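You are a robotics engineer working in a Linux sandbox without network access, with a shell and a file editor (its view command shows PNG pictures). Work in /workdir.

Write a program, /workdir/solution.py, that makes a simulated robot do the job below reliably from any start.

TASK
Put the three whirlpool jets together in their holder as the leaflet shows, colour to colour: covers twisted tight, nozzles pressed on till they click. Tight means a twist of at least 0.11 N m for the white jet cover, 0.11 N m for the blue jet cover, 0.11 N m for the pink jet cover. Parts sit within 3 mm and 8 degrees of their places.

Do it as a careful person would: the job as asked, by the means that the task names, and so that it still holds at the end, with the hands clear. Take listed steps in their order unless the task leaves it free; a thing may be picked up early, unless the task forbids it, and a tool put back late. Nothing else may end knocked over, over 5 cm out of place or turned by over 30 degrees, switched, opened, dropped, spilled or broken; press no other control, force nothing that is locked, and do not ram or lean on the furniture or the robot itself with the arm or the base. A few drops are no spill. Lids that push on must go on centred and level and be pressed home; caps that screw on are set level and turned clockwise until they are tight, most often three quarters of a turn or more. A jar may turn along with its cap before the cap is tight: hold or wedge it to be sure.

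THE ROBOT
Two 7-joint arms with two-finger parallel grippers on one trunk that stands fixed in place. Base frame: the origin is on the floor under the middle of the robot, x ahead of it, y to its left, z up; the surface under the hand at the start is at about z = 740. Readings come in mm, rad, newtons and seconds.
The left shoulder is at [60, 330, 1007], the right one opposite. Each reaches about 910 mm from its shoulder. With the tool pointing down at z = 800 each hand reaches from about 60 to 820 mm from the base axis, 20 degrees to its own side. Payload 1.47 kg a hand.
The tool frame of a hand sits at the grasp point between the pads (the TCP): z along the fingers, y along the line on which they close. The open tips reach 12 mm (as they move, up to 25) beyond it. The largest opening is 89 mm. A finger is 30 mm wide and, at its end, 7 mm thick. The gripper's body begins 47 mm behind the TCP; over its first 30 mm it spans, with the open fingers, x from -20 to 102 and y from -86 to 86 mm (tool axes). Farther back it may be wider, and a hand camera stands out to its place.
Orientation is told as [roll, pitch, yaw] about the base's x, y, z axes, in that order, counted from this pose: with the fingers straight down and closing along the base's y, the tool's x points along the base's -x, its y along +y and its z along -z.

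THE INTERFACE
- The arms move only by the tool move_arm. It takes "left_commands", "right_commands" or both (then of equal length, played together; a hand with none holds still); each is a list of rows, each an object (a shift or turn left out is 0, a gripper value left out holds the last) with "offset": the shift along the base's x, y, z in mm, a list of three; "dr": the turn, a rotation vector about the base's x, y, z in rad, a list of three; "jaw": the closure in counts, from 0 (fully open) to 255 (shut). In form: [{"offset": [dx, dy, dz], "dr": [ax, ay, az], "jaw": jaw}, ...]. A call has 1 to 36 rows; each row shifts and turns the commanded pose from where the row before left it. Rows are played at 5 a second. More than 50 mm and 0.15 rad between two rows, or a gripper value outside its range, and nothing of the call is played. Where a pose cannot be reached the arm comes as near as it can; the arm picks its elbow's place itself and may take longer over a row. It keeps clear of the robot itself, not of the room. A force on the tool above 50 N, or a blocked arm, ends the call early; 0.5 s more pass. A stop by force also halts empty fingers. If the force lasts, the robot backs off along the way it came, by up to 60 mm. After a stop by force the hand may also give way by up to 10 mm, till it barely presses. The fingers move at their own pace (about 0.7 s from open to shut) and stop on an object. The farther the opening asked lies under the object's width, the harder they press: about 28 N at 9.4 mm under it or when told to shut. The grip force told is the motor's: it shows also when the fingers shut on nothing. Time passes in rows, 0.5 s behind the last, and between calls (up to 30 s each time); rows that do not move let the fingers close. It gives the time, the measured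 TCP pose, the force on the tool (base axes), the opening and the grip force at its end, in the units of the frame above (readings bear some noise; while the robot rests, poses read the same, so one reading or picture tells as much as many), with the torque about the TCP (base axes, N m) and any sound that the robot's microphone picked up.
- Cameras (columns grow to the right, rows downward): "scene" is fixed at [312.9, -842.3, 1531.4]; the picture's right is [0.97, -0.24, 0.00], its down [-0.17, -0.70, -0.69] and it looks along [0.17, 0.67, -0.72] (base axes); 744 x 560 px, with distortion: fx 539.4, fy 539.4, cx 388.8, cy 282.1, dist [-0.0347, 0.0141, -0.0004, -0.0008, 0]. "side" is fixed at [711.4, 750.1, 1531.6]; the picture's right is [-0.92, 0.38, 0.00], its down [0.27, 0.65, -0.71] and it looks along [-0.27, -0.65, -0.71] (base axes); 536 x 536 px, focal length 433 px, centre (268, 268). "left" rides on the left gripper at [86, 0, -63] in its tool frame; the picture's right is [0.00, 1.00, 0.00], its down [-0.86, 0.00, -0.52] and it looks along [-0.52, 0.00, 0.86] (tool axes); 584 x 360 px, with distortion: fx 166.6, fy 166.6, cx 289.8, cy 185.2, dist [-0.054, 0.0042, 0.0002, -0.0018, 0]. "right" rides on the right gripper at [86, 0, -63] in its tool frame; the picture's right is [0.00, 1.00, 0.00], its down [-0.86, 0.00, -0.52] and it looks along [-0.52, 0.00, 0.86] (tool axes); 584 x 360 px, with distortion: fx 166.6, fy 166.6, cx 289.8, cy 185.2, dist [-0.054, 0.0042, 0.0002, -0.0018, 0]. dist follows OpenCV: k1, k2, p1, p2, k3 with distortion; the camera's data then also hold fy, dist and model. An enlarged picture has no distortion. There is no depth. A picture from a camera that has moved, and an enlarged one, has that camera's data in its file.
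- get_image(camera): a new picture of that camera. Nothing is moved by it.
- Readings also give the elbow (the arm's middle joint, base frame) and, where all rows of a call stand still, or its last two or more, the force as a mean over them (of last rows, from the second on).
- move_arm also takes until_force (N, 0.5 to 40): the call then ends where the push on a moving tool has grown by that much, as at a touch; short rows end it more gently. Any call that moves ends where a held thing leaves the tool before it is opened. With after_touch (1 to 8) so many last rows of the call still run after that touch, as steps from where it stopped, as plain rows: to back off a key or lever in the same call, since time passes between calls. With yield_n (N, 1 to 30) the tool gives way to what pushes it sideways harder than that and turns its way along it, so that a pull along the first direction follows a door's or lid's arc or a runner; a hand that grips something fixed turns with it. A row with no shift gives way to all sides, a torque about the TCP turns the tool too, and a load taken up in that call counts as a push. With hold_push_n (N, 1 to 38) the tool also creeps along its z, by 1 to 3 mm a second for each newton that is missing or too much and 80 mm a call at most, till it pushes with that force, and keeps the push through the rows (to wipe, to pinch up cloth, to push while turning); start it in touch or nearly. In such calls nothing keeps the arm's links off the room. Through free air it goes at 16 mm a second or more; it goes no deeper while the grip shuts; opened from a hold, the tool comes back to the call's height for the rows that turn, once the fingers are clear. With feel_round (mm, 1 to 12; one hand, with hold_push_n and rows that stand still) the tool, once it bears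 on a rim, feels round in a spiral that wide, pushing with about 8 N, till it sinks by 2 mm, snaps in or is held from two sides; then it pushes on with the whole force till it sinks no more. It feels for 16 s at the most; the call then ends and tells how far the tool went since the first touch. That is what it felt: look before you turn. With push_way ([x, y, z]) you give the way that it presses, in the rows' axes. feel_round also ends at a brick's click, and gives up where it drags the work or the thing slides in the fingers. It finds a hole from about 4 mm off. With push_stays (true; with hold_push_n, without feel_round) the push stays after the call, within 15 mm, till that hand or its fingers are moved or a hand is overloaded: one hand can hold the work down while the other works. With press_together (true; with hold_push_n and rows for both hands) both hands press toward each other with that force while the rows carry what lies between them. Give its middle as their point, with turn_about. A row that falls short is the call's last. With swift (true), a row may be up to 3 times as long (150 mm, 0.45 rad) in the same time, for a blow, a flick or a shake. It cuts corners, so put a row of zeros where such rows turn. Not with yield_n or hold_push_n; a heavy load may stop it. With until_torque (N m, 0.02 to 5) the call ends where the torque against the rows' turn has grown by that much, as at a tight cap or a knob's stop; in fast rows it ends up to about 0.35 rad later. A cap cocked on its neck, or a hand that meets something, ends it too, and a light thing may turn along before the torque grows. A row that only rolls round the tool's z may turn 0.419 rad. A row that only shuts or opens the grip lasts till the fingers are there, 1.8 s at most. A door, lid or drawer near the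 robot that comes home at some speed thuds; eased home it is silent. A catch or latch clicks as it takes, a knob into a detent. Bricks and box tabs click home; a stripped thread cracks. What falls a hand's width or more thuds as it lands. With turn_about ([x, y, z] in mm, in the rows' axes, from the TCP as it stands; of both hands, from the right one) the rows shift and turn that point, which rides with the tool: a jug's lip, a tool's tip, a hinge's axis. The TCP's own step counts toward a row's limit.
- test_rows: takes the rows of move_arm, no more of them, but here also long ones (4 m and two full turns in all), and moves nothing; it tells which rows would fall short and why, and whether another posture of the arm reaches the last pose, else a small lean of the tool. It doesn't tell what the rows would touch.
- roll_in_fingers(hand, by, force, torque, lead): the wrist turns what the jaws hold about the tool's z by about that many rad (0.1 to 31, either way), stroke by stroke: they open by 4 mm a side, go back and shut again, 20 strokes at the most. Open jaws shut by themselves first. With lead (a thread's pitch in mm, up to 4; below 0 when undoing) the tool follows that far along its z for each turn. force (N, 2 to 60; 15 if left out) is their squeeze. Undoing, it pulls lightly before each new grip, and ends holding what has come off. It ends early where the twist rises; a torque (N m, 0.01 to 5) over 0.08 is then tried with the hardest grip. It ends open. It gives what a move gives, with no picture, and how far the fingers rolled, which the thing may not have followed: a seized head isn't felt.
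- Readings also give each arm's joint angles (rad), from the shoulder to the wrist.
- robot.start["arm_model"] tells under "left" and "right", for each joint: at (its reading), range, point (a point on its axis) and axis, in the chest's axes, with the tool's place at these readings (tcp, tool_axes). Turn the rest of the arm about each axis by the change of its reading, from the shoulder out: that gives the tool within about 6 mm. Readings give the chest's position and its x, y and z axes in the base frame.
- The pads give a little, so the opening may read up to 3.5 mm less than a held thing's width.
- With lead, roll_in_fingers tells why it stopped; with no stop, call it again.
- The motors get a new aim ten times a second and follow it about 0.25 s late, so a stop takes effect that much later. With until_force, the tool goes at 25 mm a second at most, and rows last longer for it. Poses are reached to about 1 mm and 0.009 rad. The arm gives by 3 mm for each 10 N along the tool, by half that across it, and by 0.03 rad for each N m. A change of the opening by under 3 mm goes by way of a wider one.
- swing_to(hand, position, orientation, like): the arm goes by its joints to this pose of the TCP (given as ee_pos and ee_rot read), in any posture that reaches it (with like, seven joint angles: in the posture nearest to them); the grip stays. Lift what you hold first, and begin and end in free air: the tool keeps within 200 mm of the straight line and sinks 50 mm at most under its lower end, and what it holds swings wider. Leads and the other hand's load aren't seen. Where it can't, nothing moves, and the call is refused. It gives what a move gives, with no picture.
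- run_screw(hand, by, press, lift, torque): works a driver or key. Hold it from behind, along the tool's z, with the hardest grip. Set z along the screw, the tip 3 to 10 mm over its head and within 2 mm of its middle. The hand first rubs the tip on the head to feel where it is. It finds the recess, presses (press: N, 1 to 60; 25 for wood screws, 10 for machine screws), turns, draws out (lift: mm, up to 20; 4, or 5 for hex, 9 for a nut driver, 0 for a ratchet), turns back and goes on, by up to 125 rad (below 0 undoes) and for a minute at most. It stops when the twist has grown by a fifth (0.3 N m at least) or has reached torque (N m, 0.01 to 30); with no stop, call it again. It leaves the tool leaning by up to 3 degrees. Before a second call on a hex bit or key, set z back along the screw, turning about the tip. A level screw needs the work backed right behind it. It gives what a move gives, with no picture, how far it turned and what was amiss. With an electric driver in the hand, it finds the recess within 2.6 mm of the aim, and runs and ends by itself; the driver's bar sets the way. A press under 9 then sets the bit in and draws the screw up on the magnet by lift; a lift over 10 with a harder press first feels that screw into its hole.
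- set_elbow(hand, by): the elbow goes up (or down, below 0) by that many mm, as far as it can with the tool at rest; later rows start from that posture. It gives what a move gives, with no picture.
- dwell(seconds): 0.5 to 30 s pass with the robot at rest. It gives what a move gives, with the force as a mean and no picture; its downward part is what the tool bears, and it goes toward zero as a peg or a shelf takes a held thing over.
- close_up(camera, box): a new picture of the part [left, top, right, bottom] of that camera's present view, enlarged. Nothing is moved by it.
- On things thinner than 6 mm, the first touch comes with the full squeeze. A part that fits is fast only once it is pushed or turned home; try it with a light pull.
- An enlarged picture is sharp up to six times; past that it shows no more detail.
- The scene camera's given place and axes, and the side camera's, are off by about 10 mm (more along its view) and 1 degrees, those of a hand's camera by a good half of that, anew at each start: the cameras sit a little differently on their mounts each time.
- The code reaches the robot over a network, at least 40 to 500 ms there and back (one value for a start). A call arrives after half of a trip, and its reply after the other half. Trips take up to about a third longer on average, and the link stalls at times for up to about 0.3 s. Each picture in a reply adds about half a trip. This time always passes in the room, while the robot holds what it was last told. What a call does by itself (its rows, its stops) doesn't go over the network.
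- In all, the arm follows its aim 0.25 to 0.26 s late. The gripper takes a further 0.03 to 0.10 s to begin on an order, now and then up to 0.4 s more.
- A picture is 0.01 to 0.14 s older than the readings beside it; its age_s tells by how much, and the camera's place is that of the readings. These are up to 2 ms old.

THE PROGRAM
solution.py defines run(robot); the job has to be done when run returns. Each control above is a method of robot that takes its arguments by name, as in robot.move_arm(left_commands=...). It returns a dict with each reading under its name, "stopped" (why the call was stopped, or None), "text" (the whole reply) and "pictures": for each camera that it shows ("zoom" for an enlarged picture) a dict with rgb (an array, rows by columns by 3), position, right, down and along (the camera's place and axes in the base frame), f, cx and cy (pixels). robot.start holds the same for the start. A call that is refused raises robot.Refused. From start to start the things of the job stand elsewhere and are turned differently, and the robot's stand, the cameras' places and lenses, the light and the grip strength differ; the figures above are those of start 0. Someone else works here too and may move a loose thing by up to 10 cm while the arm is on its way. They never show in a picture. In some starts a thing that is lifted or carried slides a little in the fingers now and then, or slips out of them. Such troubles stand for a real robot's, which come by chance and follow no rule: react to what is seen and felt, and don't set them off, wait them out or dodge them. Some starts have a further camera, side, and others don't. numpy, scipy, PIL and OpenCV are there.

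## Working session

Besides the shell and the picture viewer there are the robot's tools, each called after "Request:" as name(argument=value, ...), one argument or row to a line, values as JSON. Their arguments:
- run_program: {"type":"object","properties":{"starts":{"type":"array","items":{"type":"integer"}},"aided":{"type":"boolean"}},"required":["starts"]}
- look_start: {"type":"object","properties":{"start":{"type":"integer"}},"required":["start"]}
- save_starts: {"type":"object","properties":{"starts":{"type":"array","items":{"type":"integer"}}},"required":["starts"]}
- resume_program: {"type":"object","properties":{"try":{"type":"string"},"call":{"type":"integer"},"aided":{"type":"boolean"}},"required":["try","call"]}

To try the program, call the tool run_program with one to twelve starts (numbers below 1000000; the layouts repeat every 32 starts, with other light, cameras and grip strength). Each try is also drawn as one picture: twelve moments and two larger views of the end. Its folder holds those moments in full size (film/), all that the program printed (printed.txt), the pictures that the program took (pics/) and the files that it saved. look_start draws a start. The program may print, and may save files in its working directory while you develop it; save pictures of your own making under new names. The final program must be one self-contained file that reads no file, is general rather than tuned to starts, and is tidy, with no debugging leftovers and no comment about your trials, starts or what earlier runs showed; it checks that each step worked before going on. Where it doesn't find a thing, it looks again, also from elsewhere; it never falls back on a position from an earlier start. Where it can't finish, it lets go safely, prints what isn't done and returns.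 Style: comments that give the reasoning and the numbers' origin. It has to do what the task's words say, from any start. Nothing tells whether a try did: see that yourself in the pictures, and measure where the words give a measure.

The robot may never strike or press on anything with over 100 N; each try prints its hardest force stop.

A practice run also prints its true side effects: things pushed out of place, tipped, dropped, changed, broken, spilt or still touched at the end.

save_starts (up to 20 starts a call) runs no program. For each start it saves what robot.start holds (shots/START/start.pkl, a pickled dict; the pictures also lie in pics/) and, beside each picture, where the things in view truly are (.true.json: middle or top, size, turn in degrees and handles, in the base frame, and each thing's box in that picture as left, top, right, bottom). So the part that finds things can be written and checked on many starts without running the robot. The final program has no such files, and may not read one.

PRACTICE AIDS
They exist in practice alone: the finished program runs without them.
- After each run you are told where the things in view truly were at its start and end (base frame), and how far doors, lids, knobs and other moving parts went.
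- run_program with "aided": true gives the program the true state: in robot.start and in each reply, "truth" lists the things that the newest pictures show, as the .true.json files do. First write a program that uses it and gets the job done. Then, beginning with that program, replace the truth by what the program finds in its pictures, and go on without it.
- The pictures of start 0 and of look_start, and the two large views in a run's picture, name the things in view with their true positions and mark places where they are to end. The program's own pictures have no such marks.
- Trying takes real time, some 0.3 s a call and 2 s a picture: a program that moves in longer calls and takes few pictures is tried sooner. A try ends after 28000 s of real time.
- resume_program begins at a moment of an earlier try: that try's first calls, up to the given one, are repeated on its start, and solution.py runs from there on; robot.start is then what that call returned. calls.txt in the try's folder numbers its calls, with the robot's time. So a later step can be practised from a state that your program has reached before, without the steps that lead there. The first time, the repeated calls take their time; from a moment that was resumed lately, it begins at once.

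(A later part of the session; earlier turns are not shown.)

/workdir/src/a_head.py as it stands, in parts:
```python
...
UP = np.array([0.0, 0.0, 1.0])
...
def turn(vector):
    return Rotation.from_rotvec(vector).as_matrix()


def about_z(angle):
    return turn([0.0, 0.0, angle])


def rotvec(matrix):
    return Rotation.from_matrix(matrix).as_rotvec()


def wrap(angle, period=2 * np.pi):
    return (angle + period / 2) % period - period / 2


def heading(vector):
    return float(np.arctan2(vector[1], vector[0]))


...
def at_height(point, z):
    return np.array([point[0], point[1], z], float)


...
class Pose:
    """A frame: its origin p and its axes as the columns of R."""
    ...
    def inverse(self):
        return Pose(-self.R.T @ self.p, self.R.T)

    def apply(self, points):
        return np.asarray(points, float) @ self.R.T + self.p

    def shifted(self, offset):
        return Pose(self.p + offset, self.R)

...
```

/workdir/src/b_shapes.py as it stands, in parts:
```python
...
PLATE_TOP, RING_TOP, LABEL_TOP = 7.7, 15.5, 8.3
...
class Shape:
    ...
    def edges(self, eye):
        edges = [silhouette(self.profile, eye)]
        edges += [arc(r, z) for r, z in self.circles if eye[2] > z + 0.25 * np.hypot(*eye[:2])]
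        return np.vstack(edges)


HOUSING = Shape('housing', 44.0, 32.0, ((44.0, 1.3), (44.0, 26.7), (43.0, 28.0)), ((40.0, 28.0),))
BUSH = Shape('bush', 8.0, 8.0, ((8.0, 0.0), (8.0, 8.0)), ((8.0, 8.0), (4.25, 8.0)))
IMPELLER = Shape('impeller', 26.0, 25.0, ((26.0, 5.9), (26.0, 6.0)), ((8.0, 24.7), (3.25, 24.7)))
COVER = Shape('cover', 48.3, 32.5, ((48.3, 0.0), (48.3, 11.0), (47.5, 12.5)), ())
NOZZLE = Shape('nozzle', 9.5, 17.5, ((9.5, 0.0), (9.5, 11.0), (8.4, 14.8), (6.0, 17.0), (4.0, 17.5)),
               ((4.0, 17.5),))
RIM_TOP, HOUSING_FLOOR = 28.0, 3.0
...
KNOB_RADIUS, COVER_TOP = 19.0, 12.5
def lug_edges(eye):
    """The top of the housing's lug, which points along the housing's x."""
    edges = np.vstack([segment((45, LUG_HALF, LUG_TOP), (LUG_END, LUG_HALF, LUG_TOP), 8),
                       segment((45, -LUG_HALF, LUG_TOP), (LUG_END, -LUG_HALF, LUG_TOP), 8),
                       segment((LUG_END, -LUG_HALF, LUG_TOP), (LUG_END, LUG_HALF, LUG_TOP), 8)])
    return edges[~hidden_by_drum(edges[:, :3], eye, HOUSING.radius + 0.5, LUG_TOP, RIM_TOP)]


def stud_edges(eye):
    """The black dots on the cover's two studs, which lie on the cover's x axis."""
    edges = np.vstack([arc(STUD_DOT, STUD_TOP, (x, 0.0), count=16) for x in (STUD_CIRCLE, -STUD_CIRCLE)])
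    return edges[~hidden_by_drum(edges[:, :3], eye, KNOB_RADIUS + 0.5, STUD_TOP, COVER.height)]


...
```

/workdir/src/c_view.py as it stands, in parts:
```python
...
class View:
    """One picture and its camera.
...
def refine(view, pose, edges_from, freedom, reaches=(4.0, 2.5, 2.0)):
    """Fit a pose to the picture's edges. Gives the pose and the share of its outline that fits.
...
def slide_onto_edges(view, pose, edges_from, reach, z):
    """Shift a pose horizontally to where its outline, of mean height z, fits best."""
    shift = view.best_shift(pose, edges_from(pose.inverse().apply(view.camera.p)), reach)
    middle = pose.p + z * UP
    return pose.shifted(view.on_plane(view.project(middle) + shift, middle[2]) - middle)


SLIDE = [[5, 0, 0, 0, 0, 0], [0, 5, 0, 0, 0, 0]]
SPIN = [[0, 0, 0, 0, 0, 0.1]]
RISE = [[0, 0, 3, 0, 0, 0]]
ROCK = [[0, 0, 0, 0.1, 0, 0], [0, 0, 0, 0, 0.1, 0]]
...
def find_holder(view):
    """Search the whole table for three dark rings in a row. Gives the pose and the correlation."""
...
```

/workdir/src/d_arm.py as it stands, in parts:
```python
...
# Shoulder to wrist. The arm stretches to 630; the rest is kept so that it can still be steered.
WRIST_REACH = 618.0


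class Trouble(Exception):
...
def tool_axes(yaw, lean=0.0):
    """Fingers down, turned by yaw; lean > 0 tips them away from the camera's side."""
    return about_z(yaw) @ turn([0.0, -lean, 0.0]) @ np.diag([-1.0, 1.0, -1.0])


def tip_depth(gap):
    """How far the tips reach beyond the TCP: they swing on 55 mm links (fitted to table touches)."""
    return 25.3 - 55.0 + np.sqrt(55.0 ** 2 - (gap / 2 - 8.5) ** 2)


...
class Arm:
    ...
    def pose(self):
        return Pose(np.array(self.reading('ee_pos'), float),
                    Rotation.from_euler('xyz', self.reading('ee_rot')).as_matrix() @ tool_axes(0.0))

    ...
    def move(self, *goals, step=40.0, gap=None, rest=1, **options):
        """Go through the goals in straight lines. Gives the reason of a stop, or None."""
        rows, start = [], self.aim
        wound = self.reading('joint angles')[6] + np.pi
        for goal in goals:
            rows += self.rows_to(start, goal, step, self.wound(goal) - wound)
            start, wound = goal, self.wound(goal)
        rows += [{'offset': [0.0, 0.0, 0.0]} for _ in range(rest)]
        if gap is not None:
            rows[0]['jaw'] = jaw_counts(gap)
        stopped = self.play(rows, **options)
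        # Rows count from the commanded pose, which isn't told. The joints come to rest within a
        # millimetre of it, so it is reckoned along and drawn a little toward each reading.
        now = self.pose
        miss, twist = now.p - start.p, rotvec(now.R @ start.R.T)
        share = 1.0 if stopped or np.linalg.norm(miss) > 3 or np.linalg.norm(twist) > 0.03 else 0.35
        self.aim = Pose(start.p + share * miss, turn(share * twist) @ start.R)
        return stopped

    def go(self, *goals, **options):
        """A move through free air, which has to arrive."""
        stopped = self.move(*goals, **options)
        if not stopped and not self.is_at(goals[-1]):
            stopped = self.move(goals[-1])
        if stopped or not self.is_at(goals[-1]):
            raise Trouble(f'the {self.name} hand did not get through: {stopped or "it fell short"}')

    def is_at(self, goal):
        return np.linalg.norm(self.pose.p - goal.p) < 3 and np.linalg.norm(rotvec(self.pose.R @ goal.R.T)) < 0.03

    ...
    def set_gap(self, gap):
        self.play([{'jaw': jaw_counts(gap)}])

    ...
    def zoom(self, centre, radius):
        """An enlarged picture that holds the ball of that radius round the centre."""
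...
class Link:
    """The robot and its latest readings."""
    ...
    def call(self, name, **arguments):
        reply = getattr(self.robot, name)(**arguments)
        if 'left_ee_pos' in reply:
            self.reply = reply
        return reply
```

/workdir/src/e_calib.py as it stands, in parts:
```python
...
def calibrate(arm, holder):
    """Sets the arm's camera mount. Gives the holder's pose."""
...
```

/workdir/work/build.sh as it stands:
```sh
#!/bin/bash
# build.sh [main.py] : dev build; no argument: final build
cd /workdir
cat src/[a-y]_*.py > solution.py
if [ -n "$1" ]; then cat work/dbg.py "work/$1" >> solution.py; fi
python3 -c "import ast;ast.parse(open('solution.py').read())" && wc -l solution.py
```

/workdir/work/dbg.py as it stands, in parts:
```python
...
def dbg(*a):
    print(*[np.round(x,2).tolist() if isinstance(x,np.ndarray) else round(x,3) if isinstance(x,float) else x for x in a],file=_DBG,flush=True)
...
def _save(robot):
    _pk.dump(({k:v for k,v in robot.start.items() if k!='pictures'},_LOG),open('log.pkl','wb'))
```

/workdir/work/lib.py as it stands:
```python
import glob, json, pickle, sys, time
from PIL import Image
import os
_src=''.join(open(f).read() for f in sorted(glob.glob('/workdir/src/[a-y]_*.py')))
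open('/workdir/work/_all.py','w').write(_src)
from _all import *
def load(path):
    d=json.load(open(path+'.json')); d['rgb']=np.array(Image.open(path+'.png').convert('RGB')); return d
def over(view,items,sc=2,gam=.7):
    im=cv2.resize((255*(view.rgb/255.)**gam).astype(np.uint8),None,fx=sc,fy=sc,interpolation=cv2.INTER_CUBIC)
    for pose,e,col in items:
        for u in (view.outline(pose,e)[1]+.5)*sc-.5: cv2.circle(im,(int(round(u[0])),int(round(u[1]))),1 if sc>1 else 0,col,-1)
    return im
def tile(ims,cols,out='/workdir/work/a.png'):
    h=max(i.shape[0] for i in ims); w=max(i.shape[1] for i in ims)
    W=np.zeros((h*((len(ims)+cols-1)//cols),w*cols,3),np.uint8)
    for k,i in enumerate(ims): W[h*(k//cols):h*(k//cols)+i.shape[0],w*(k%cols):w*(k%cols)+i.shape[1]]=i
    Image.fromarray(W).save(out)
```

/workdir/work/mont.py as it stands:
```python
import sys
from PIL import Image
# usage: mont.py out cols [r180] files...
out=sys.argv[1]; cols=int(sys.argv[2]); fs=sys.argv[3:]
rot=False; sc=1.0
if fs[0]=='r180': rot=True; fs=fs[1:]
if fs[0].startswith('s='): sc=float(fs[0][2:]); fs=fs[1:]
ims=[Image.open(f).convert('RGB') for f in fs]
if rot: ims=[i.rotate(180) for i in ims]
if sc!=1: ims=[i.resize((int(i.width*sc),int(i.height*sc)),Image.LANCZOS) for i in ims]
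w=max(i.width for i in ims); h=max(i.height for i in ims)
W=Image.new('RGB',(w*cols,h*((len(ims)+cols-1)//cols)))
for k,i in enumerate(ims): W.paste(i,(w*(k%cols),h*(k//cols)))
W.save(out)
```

```bash
cd /workdir; head -22 runs/007_start4/debug.txt; echo; cat runs/007_start13/debug.txt
```

```text
go[130, 40, -170] [-0.3, 1.2, -1.4] [0.4, -0.2, 0.8] [0.0, 2.0, 0.0] [0.0, 0.0, -2.0]
dwell [-0.2, 0.9, -1.0] [0.3, 0.2, 0.8] [0.0, 0.0, -2.0] [-0.0, -2.0, -2.0]
dwell [-0.2, 0.9, -1.0] [0.3, 0.1, 0.8] [0.0, 0.0, -2.0] [-0.0, -2.0, -2.0]
zero[0, 0, 0] [-0.2, 0.9, -1.0] [0.3, 0.1, 0.8] [0.0, 0.0, -2.0] [-0.0, -2.0, -2.0]
zero[0, 0, 0] [-0.2, 0.9, -1.0] [0.3, 0.1, 0.8] [0.0, 0.0, -2.0] [-0.0, -2.0, -2.0]
far[0, 250, 0] [0.2, -1.9, 1.4] [-1.8, 0.9, 1.6] [0.0, 0.0, -2.0] [-0.0, -2.0, -2.0]
zero[0, 0, 0] [0.1, -2.1, 1.2] [-1.9, 1.0, 1.6] [0.0, 0.0, 0.0] [-0.0, -2.0, -2.0]
back[0, -250, 0] [-0.2, -0.4, -0.9] [-1.3, 1.0, -0.3] [0.0, 0.0, -2.0] [-0.0, -2.0, -2.0]
zero[0, 0, 0] [-0.1, 0.3, -0.8] [-1.0, 0.4, -0.3] [0.0, 0.0, -2.0] [-0.0, -2.0, -2.0]
far[0, 250, 0] [0.2, 2.1, -2.3] [-0.4, -0.5, 0.3] [-2.0, 0.0, 0.0] [2.0, -2.0, -2.0]
zero[0, 0, 0] [0.3, 1.8, -2.2] [-0.4, -0.1, 0.4] [0.0, 0.0, -2.0] [-0.0, -2.0, -2.0]
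back[0, -250, 0] [1.5, -0.1, -0.4] [0.4, 2.4, 0.8] [0.0, 0.0, 0.0] [-0.0, -2.0, -2.0]
zero[0, 0, 0] [1.5, 0.1, -0.5] [0.8, 1.9, 0.8] [0.0, 0.0, 0.0] [-0.0, -2.0, -2.0]
far[-200, 0, 0] [-0.4, 2.0, 1.7] [1.4, 0.9, -1.3] [0.0, -2.0, 0.0] [-0.0, -4.0, -2.0]
back[200, 0, 0] [-1.1, -1.0, 0.3] [0.1, -0.5, 0.9] [0.0, 0.0, 0.0] [0.0, 0.0, -2.0]
zero[0, 0, 0] [-1.2, -0.9, 0.3] [-0.3, -0.4, 1.0] [0.0, 0.0, 0.0] [-0.0, -2.0, -2.0]
far[0, 0, 60] [-0.7, -0.3, 0.4] [-0.6, 1.1, 0.6] [0.0, 0.0, 0.0] [-0.0, -2.0, -2.0]
back[0, 0, -60] [-0.4, 0.3, -0.5] [0.4, 1.2, 0.2] [0.0, 0.0, 0.0] [-0.0, -2.0, -2.0]
zero[0, 0, 0] [-0.4, 0.4, -0.2] [0.4, 1.2, 0.4] [0.0, 0.0, -2.0] [-0.0, -2.0, -2.0]
far[0, 0, 10] [-0.1, 0.7, 0.3] [-0.2, 0.3, 0.9] [0.0, 0.0, -2.0] [-0.0, -2.0, -2.0]
back[0, 0, -10] [0.8, 0.5, -0.1] [-0.1, -0.3, 0.8] [0.0, 0.0, 0.0] [-0.0, -2.0, -2.0]
s[0.6, 0, 0] [0.2, 0.5, -0.0] [-0.7, -0.3, 0.7] [0.0, 0.0, 0.0] [-0.0, -2.0, -2.0]

go[130, 40, -170] [1.1, 0.9, -0.7] [-1.3, -2.3, 2.2] [0.0, 2.0, 0.0] [-2.0, 0.0, -2.0]
dwell [0.9, 1.1, -0.9] [-1.5, -2.4, 1.8] [0.0, 0.0, -2.0] [0.0, 0.0, 0.0]
dwell [0.9, 1.2, -0.9] [-1.5, -2.4, 1.8] [0.0, 0.0, 0.0] [0.0, 0.0, 0.0]
zero[0, 0, 0] [0.9, 1.1, -0.9] [-1.6, -2.4, 1.8] [0.0, 0.0, -2.0] [0.0, 0.0, 0.0]
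zero[0, 0, 0] [0.9, 1.2, -0.9] [-1.6, -2.4, 1.8] [0.0, 0.0, 0.0] [0.0, 0.0, 0.0]
far[0, 250, 0] [0.3, 0.8, 0.9] [-0.4, 0.7, 0.2] [0.0, 0.0, -2.0] [0.0, 0.0, 0.0]
zero[0, 0, 0] [0.3, 0.8, 0.8] [-0.5, 0.3, 0.2] [0.0, 0.0, 0.0] [0.0, 0.0, 0.0]
back[0, -250, 0] [-1.3, -1.3, -0.3] [-1.1, -0.1, 1.0] [0.0, 0.0, 0.0] [0.0, 0.0, 0.0]
zero[0, 0, 0] [-1.2, -0.8, -0.3] [-1.0, -0.5, 1.1] [0.0, 0.0, 0.0] [0.0, 0.0, 0.0]
far[0, 250, 0] [-0.2, 0.7, 0.6] [0.0, 0.0, -0.7] [0.0, 0.0, 0.0] [0.0, 0.0, -2.0]
zero[0, 0, 0] [-0.1, 0.3, 0.6] [0.0, 0.2, -0.8] [0.0, 0.0, 0.0] [0.0, 0.0, 0.0]
back[0, -250, 0] [0.0, -0.4, -0.3] [0.0, 0.5, -0.6] [0.0, 0.0, -2.0] [0.0, 0.0, 0.0]
zero[0, 0, 0] [0.0, -0.1, -0.2] [0.0, 0.0, -0.7] [0.0, 0.0, -2.0] [0.0, 0.0, 0.0]
far[-200, 0, 0] [0.0, 1.3, 0.1] [0.7, 1.3, 0.7] [0.0, -2.0, 0.0] [0.0, -2.0, 0.0]
back[200, 0, 0] [1.1, 0.0, -0.6] [-0.1, -1.2, -0.6] [0.0, 2.0, 0.0] [0.0, 0.0, -2.0]
zero[0, 0, 0] [0.6, -0.4, -0.7] [-0.6, -1.2, -0.5] [0.0, 0.0, 0.0] [0.0, 0.0, 0.0]
far[0, 0, 60] [0.7, -1.0, 2.2] [-0.7, -0.7, 0.8] [0.0, 0.0, 0.0] [-0.0, -2.0, -2.0]
back[0, 0, -60] [0.0, -1.4, 0.6] [0.4, -0.3, 0.1] [0.0, 0.0, 0.0] [0.0, 0.0, 0.0]
zero[0, 0, 0] [0.0, -1.5, 0.8] [0.4, -0.4, 0.3] [0.0, 0.0, 0.0] [0.0, 0.0, 0.0]
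far[0, 0, 10] [0.1, 0.1, 0.5] [0.5, -0.4, -0.3] [0.0, 0.0, -2.0] [0.0, 0.0, 0.0]
back[0, 0, -10] [-0.1, 0.3, -0.3] [0.9, -0.4, 0.9] [0.0, 0.0, -2.0] [0.0, 0.0, 0.0]
s[0.6, 0, 0] [-0.6, 0.3, -0.1] [0.3, -0.4, 1.1] [0.0, 0.0, 0.0] [0.0, 0.0, 0.0]
s[0.6, 0, 0] [-0.6, -0.6, 0.0] [0.9, -0.3, 0.9] [0.0, 0.0, -2.0] [0.0, 0.0, 0.0]
s[0.6, 0, 0] [-0.4, 0.3, -0.2] [0.3, -0.2, 1.0] [0.0, 0.0, 0.0] [0.0, 0.0, 0.0]
s[0.6, 0, 0] [0.3, 0.1, -0.2] [0.5, -1.1, 1.0] [0.0, 0.0, -2.0] [0.0, 0.0, 0.0]
s[0.6, 0, 0] [-0.7, 0.0, 0.0] [0.5, -0.3, 1.4] [0.0, 0.0, -2.0] [0.0, 0.0, -2.0]
s[-0.6, 0, 0] [-0.1, 0.0, 0.0] [0.3, -0.8, 1.2] [0.0, 0.0, 0.0] [0.0, 0.0, 0.0]
s[-0.6, 0, 0] [-0.1, -0.1, 0.2] [1.0, -0.8, 1.2] [0.0, 0.0, 0.0] [0.0, 0.0, 0.0]
s[-0.6, 0, 0] [-1.0, -0.1, 0.3] [1.0, -0.3, -0.1] [0.0, 0.0, -2.0] [0.0, 0.0, 0.0]
s[-0.6, 0, 0] [-0.2, -0.1, 0.4] [1.7, -0.3, 0.0] [0.0, 0.0, 0.0] [0.0, 0.0, 0.0]
s[-0.6, 0, 0] [-1.1, 0.1, 0.5] [0.7, 0.0, 0.1] [0.0, 0.0, 0.0] [0.0, 0.0, 0.0]
s[0, 0.6, 0] [-0.6, -0.6, 0.1] [0.7, 0.5, 0.1] [0.0, 0.0, -2.0] [0.0, 0.0, 0.0]
s[0, 0.6, 0] [-0.8, -0.1, -0.1] [0.2, 0.3, 0.0] [0.0, 0.0, -2.0] [0.0, 0.0, 0.0]
s[0, 0.6, 0] [-0.7, -0.5, -0.1] [0.8, 0.2, 1.2] [0.0, 0.0, 0.0] [0.0, 0.0, 0.0]
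s[0, 0.6, 0] [-0.2, 0.4, 0.0] [0.0, 0.0, 1.2] [0.0, 0.0, -2.0] [0.0, 0.0, 0.0]
s[0, 0.6, 0] [-0.3, -0.2, 0.0] [0.0, 0.7, 1.2] [0.0, 0.0, 0.0] [0.0, 0.0, 0.0]
s[0, -0.6, 0] [-0.3, 0.4, -0.1] [0.0, 0.0, 1.2] [0.0, 0.0, 0.0] [0.0, 0.0, 0.0]
s[0, -0.6, 0] [0.6, 0.4, 0.0] [-0.1, -0.5, 0.0] [0.0, 0.0, 0.0] [0.0, 0.0, 0.0]
s[0, -0.6, 0] [-0.3, 0.2, 0.1] [0.1, 0.4, 0.0] [0.0, 0.0, -2.0] [0.0, 0.0, 0.0]
s[0, -0.6, 0] [-0.1, 0.2, -0.1] [0.1, -0.3, 0.0] [0.0, 0.0, 0.0] [0.0, 0.0, 0.0]
s[0, -0.6, 0] [-0.3, 0.7, -0.1] [0.6, -0.3, -0.1] [0.0, 0.0, -2.0] [0.0, 0.0, 0.0]
s[0, 0, 0.6] [0.0, 0.5, -0.6] [0.3, -0.6, 0.5] [0.0, 0.0, 0.0] [0.0, 0.0, 0.0]
s[0, 0, 0.6] [0.4, 0.3, 0.3] [0.4, -0.6, -0.2] [0.0, 0.0, 0.0] [0.0, 0.0, 0.0]
s[0, 0, 0.6] [0.3, 0.2, -0.5] [0.3, -0.5, 0.2] [0.0, 0.0, 0.0] [0.0, 0.0, 0.0]
s[0, 0, 0.6] [0.2, 0.0, 0.1] [0.3, -0.5, 0.7] [0.0, 0.0, 0.0] [0.0, 0.0, 0.0]
s[0, 0, 0.6] [0.1, 0.2, 0.4] [0.4, -0.5, -0.0] [0.0, 0.0, 0.0] [0.0, 0.0, 0.0]
s[0, 0, -0.6] [-0.2, 0.2, 0.4] [0.3, -0.5, 0.6] [0.0, 0.0, 0.0] [0.0, 0.0, 0.0]
s[0, 0, -0.6] [-0.2, 0.2, 1.0] [0.3, -0.5, 1.2] [0.0, 0.0, 0.0] [0.0, 0.0, 0.0]
s[0, 0, -0.6] [-0.2, 0.1, 0.1] [0.4, -0.4, 0.6] [0.0, 0.0, -2.0] [0.0, 0.0, 0.0]
s[0, 0, -0.6] [0.1, 0.2, -0.2] [0.2, -0.3, 0.5] [0.0, 0.0, -2.0] [0.0, 0.0, 0.0]
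s[0, 0, -0.6] [0.1, 0.3, 0.5] [0.2, -0.3, 1.2] [0.0, 0.0, 0.0] [0.0, 0.0, 0.0]
w[2, 0, 0] [0.2, -0.7, 0.6] [0.3, 0.4, 1.0] [0.0, 0.0, -2.0] [0.0, 0.0, -2.0]
w[-2, 0, 0] [0.0, 0.2, 0.6] [0.4, 0.3, 1.0] [0.0, 0.0, 0.0] [0.0, -2.0, 0.0]
w[2, 0, 0] [0.7, -0.4, 0.8] [0.4, 0.4, 0.9] [0.0, 0.0, -2.0] [0.0, 0.0, 0.0]
w[-2, 0, 0] [0.6, 0.4, -0.2] [0.9, 0.5, 1.0] [0.0, 0.0, 0.0] [0.0, 0.0, 0.0]
w[2, 0, 0] [0.4, -0.3, 0.0] [0.5, 0.4, 0.7] [0.0, 0.0, -2.0] [0.0, 0.0, -2.0]
w[-2, 0, 0] [-0.3, 0.1, 1.2] [0.6, -0.1, 0.7] [0.0, 0.0, 0.0] [0.0, -2.0, 0.0]
w[2, 0, 0] [-0.4, 0.0, 0.3] [0.9, 0.0, 0.5] [0.0, 0.0, -2.0] [0.0, 0.0, -2.0]
w[-2, 0, 0] [0.4, 0.2, 0.4] [0.8, -0.5, 0.4] [0.0, 0.0, 0.0] [0.0, -2.0, 0.0]
```

```bash
cd /workdir/runs/005_start0; ls pics/*.png | wc -l; python3 /workdir/work/mont.py /workdir/work/a.png 8 s=0.38 $(ls pics/*zoom.png); ls pics/*zoom.png | tr '\n' ' ' | sed 's/pics\///g; s/_zoom.png//g'
```

```text
43
033 053 067 081 086 087 089 090 093 094 096 097 100 101 103 104 107 108 110 111 113 114 117 119 122 123 125 128 130 132 136 138 140 143 145 147 150 152 154 
```

View /workdir/work/a.png

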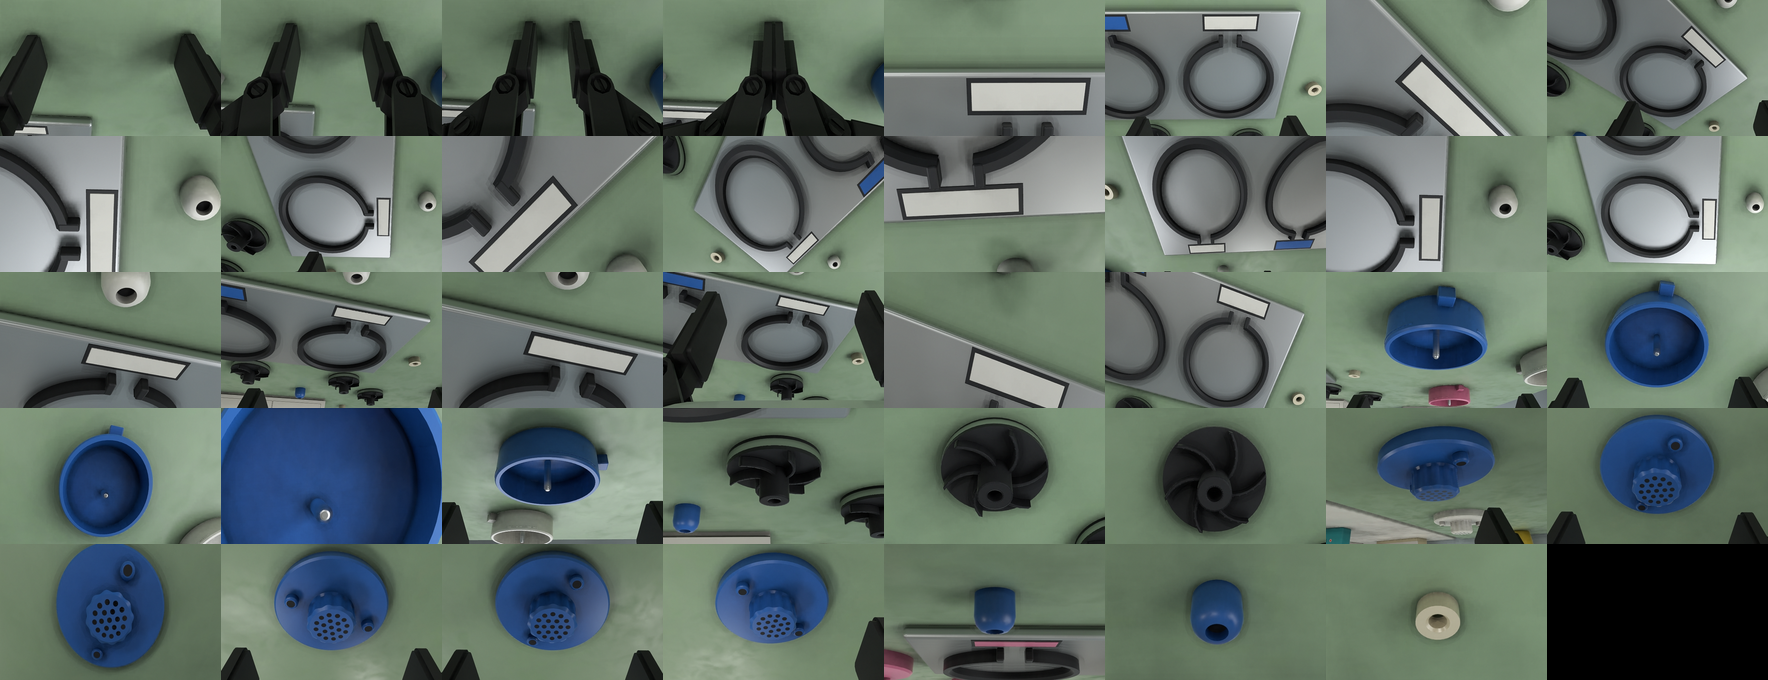

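```bash
cd /workdir; cat > work/t4.py <<'E'
import sys; sys.path.insert(0,'/workdir/work')
from lib import *
ML=np.array([.0083,-.002,.0054,-.22,-1.05,-9.05]); MR=np.array([-.0183,.0009,.0005,-.38,-4.16,.08])
import re
ims=[]
H=lambda e: np.vstack([HOUSING.edges(e),lug_edges(e)])
C=lambda e: np.vstack([COVER.edges(e),stud_edges(e)])
for n,M,p,yaw,E,z in ((119,ML,(414.5,284),-178,H,20),(122,ML,(414.5,284),-178,H,20),(123,ML,(414.5,284),-178,H,20),(132,ML,(663,110),0,IMPELLER.edges,8),(136,ML,(663,110),0,IMPELLER.edges,8),
   (140,MR,(420,-478),122,C,12),(143,MR,(420,-478),122,C,12),(152,MR,(418,-189),0,NOZZLE.edges,8),(154,MR,(403,-103),0,BUSH.edges,6)):
    v=View(load('runs/005_start0/pics/%03d_zoom'%n),M)
    P=Pose(np.array([*p,740.]),about_z(np.radians(yaw)))
    P=slide_onto_edges(v,P,E,8,z)
    P,s=refine(v,P,E,SLIDE+SPIN+RISE,(8,4,2))
    print(n,np.round(P.p,2),round(np.degrees(P.yaw),1),round(s,2))
    ims.append(over(v,[(P,E(P.inverse().apply(v.camera.p)),(255,255,0))],sc=1))
tile(ims,3)
E
python3 work/t4.py
```

```text
119 [414.78 284.14 740.15] -178.2 0.95
122 [414.55 284.13 740.14] -178.0 0.87
123 [414.65 284.09 740.45] -174.3 1.0
132 [663.01 109.54 742.46] -2.1 0.79
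136 [663. 110. 740.] 0.0 0.0
140 [ 419.14 -477.65  739.08] 122.1 1.0
143 [ 418.98 -478.26  738.8 ] 122.1 0.75
152 [ 417.13 -188.39  740.2 ] -7.8 0.92
154 [ 401.87 -102.47  739.39] 2.3 0.98
```

View /workdir/work/a.png

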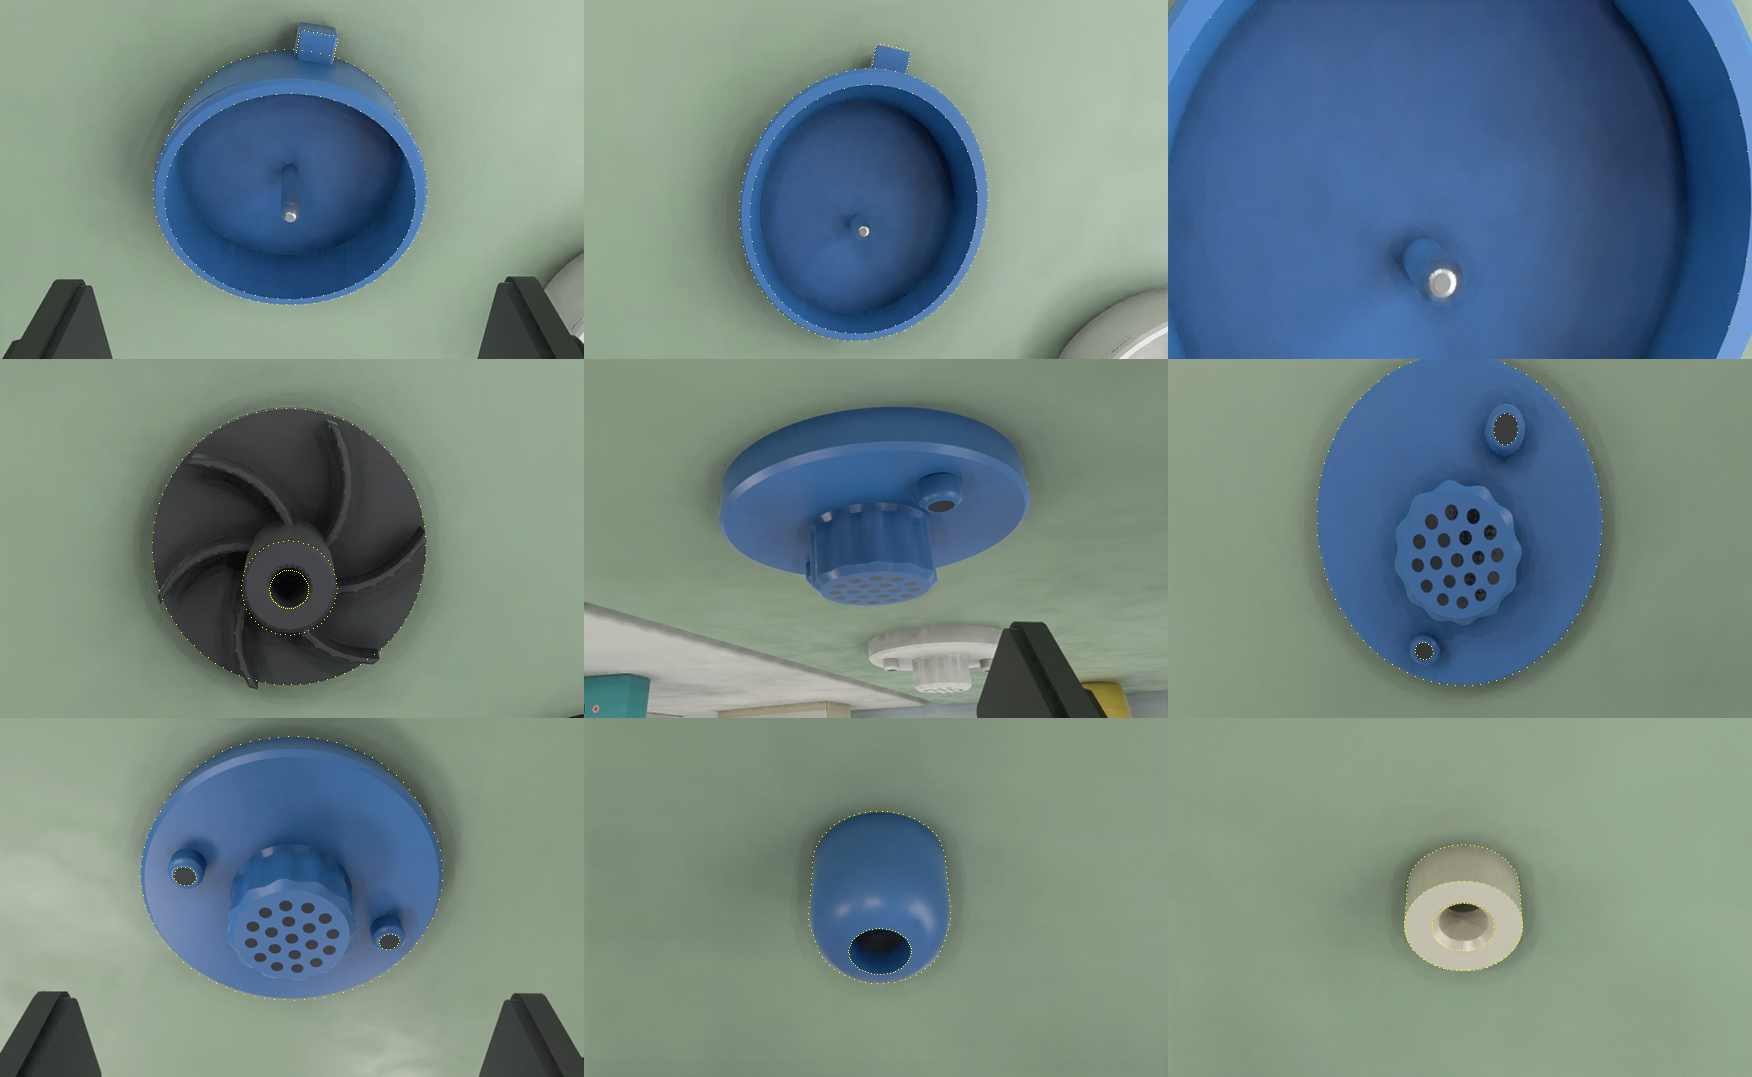

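```bash
cd /workdir; python3 - <<'E'
import re
s=open('src/d_arm.py').read()
old=s[s.index("        # Rows count from the commanded pose"):s.index("    def go(self")]
new='''        # Rows count from the commanded pose, which isn't told, so it is reckoned along. A fast move
        # lands up to 4 mm off it and tells nothing; a slow one through free air lands within 1 mm.
        now = self.pose
        miss, twist = now.p - start.p, rotvec(now.R @ start.R.T)
        if stopped or options or np.linalg.norm(miss) > 8 or np.linalg.norm(twist) > 0.05:
            self.aim = now
        else:
            share = 0.3 if step <= SLOW else 0.0
            self.aim = Pose(start.p + share * miss, turn(share * twist) @ start.R)
        return stopped

'''
s=s.replace(old,new)
s=s.replace("WRIST_REACH = 618.0\n","WRIST_REACH = 618.0\nSLOW = 3.0\n")
s=s.replace("np.linalg.norm(self.pose.p - goal.p) < 3 and np.linalg.norm(rotvec(self.pose.R @ goal.R.T)) < 0.03","np.linalg.norm(self.pose.p - goal.p) < 8 and np.linalg.norm(rotvec(self.pose.R @ goal.R.T)) < 0.05")
open('src/d_arm.py','w').write(s)
E
cat > work/m3.py <<'E'
HE=lambda e: np.vstack([HOUSING.edges(e),lug_edges(e)])
CE=lambda e: np.vstack([COVER.edges(e),stud_edges(e)])
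GRIP={'housing':(5,14,HE),'bush':(16,1.5,BUSH.edges),'impeller':(16,15.7,IMPELLER.edges),'cover':(38,20.7,CE),'nozzle':(19,3,NOZZLE.edges)}
def sight(arm,p,yaw,h=100,back=45):
    R=tool_axes(yaw); return Pose(p+h*UP-back*R[:,0],R)
def fit(arm,shape,P,free=SLIDE+SPIN,reach=8):
    v=arm.zoom(P.apply([0,0,shape.height/2]),shape.radius*1.25+6); E=GRIP[shape.name][2]
    if reach: P=slide_onto_edges(v,P,E,reach,shape.height/2)
    P,s=refine(v,P,E,free,(8,4,2))
    dbg('FIT',shape.name,P.p,P.yaw,'tilt',P.tilt,'share',s,'tool',(arm.pose.inverse()@P).p)
    return P
def pick(arm,shape,p,pyaw,yaw):
    w,t,E=GRIP[shape.name]
    P=Pose(at_height(p,arm.table),about_z(pyaw))
    arm.go(Pose(at_height(arm.aim.p,880),arm.aim.R),sight(arm,P.p,yaw,120),gap=60)
    P=fit(arm,shape,P)
    G=Pose(P.p+(t+tip_depth(w))*UP,tool_axes(yaw))
    arm.go(G.shifted(40*UP),gap=w+14)
    arm.move(G.shifted(12*UP),step=8,rest=0)
    dbg('down',arm.move(G,step=2,until_force=8))
    arm.set_gap(0)
    P=fit(arm,shape,P,SLIDE+SPIN,3); held=arm.pose.inverse()@P
    fit(arm,shape,P,SLIDE+SPIN+RISE+ROCK,0)
    arm.move(arm.aim.shifted(10*UP),step=3,rest=0); arm.go(arm.aim.shifted(60*UP),step=15)
    fit(arm,shape,arm.pose@held,SLIDE+SPIN+RISE+ROCK,0)
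    return held
def lower(arm,shape,held,T,above,force=8):
    G=T@held.inverse()
    arm.go(Pose(at_height(G.p,arm.aim.p[2]),G.R),step=25)
    fit(arm,shape,arm.pose@held,SLIDE+SPIN+RISE+ROCK,0)
    arm.move(G.shifted((above+10)*UP),step=10,rest=0); arm.move(G.shifted(above*UP),step=2)
    dbg('miss',(arm.pose@held).p-T.p)
    arm.zoom(T.p+10*UP,60)
    s=arm.move(G.shifted(-3*UP),step=1.5,until_force=force)
    dbg('LOWER',s,(arm.pose@held).p-T.p)
    arm.zoom(T.p+10*UP,60)
    fit(arm,shape,arm.pose@held,SLIDE+SPIN+RISE+ROCK,0)
def release(arm,w):
    arm.set_gap(w+8); arm.move(arm.aim.shifted(25*UP),step=5,rest=0); arm.go(arm.aim.shifted(50*UP))
def run(robot):
  try:
    link=Link(robot); L,R=link.arms
    holder,sc=max((find_holder(View(robot.start['pictures'][a.name])) for a in link.arms),key=lambda x:x[1])
    park=lambda a: Pose(np.array([340,a.side*430,960.]),tool_axes(a.side*0.8))
    R.go(park(R)); H=calibrate(L,holder); L.table=H.p[2]; dbg('CAL',L.mount,H.p,H.yaw)
    y=0.3
    held=pick(L,HOUSING,(414.5,284),np.radians(-178),y)
    T=H@Pose(np.array([0,0,PLATE_TOP]),about_z(np.pi))
    lower(L,HOUSING,held,T,12); release(L,5)
    L.go(sight(L,T.p,y,110)); J=fit(L,HOUSING,T,SLIDE+SPIN+RISE); dbg('in ring',(H.inverse()@J).p)
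    J=fit(L,HOUSING,T)
    for shape,p,z in ((BUSH,(564,181),HOUSING_FLOOR),(IMPELLER,(663,110),HOUSING_FLOOR+8)):
        held=pick(L,shape,p,0,y)
        lower(L,shape,held,Pose(J.p+z*UP),32-z+3); release(L,16)
        L.go(sight(L,T.p,y,110)); fit(L,shape,Pose(J.p+z*UP),SLIDE+RISE,2); L.zoom(J.p+15*UP,55)
    L.go(Pose(at_height(L.aim.p,900),L.aim.R),park(L))
    H=calibrate(R,holder); R.table=H.p[2]; dbg('CAL',R.mount,H.p,H.yaw)
    T=H@Pose(np.array([0,0,PLATE_TOP]),about_z(np.pi))
    y=0.1
    R.go(sight(R,T.p,y,110)); J=fit(R,HOUSING,T)
    held=pick(R,COVER,(420,-478),np.radians(122),-1.6)
    Tc=Pose(J.p+18*UP,about_z(np.radians(122)+1.7))
    lower(R,COVER,held,Tc,14)
    dbg('CHECKPOINT',len(_LOG))
    for k in range(14):
        s=R.move(Pose(R.aim.p,about_z(-0.4)@R.aim.R),hold_push_n=8,until_torque=0.2)
        if s: break
    link.call('dwell',seconds=1.0)
    C=fit(R,COVER,R.pose@held,SLIDE+SPIN+RISE,2)
    release(R,38)
    R.go(sight(R,T.p,0.1,130)); C=fit(R,COVER,C,SLIDE+SPIN+RISE,2); C=fit(R,COVER,C,SLIDE+SPIN,2)
    studs=C.apply([[34,0,COVER_TOP],[-34,0,COVER_TOP]])
    S=min(studs,key=lambda q:abs(wrap(heading(q-C.p)-np.pi+1.2)))
    y=heading(S-C.p)-np.pi
    held=pick(R,NOZZLE,(418,-189),0,wrap(y))
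    lower(R,NOZZLE,held,Pose(S),10,force=30)
    link.call('dwell',seconds=1.0)
    release(R,19)
    R.go(sight(R,S,y,80,30)); fit(R,NOZZLE,Pose(S),SLIDE+RISE,2); R.zoom(C.p,60)
    R.go(sight(R,S,y,40,-40)); R.zoom(C.p,60)
  finally: _save(robot)
E
bash work/build.sh m3.py
```

```text
756 solution.py
```

Request:
run_program(
  starts=[0],
)

```text
start 0: the program ran to its end; ended at 246 s after 163 calls; force stops 0; side effects: none; picture: runs/008_start0/film.png
truly, at the start (base frame, mm): white jet housing middle [459.0, 445.0, 756.0], turned 57.0 degrees; ceramic bush middle [564.0, 181.0, 744.0], turned -5.0 degrees; impeller middle [725.0, 182.0, 752.0], turned -102.0 degrees; blue jet housing middle [410.0, 284.0, 756.0], turned -88.0 degrees; ceramic bush middle [846.0, 159.0, 744.0], turned -105.0 degrees; impeller middle [663.0, 110.0, 752.0], turned 0.0 degrees; pink jet housing middle [654.0, 354.0, 756.0], turned -103.0 degrees; ceramic bush middle [403.0, -103.0, 744.0], turned 85.0 degrees; impeller middle [653.0, -34.0, 752.0], turned -134.0 degrees; white jet cover middle [647.0, -533.0, 756.0], turned -125.0 degrees; white nozzle middle [743.0, -265.0, 749.0], turned -133.0 degrees; white nozzle middle [434.0, 52.0, 749.0], turned 46.0 degrees; blue jet cover middle [420.0, -478.0, 756.0], turned 122.0 degrees; blue nozzle middle [418.0, -189.0, 749.0], turned 35.0 degrees; blue nozzle middle [739.0, 46.0, 749.0], turned -12.0 degrees; pink jet cover middle [578.0, -304.0, 756.0], turned 33.0 degrees
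truly, at the end (base frame, mm): white jet housing middle [459.0, 445.0, 756.0], turned 57.0 degrees; ceramic bush middle [516.0, 208.0, 744.0], turned -6.0 degrees; impeller middle [725.0, 182.0, 752.0], turned -102.0 degrees; blue jet housing middle [546.0, -51.0, 764.0], turned -90.0 degrees; ceramic bush middle [846.0, 159.0, 744.0], turned -105.0 degrees; impeller middle [550.0, -51.0, 764.0], turned -1.0 degrees; pink jet housing middle [654.0, 354.0, 756.0], turned -103.0 degrees; ceramic bush middle [403.0, -103.0, 744.0], turned 85.0 degrees; impeller middle [653.0, -34.0, 752.0], turned -134.0 degrees; white jet cover middle [647.0, -533.0, 756.0], turned -125.0 degrees; white nozzle middle [743.0, -265.0, 749.0], turned -133.0 degrees; white nozzle middle [434.0, 52.0, 749.0], turned 46.0 degrees; blue jet cover middle [550.0, -51.0, 784.0], turned 40.0 degrees; blue nozzle middle [694.0, -81.0, 750.0], turned -131.0 degrees; blue nozzle middle [739.0, 46.0, 749.0], turned -12.0 degrees; pink jet cover middle [578.0, -304.0, 756.0], turned 33.0 degrees
```

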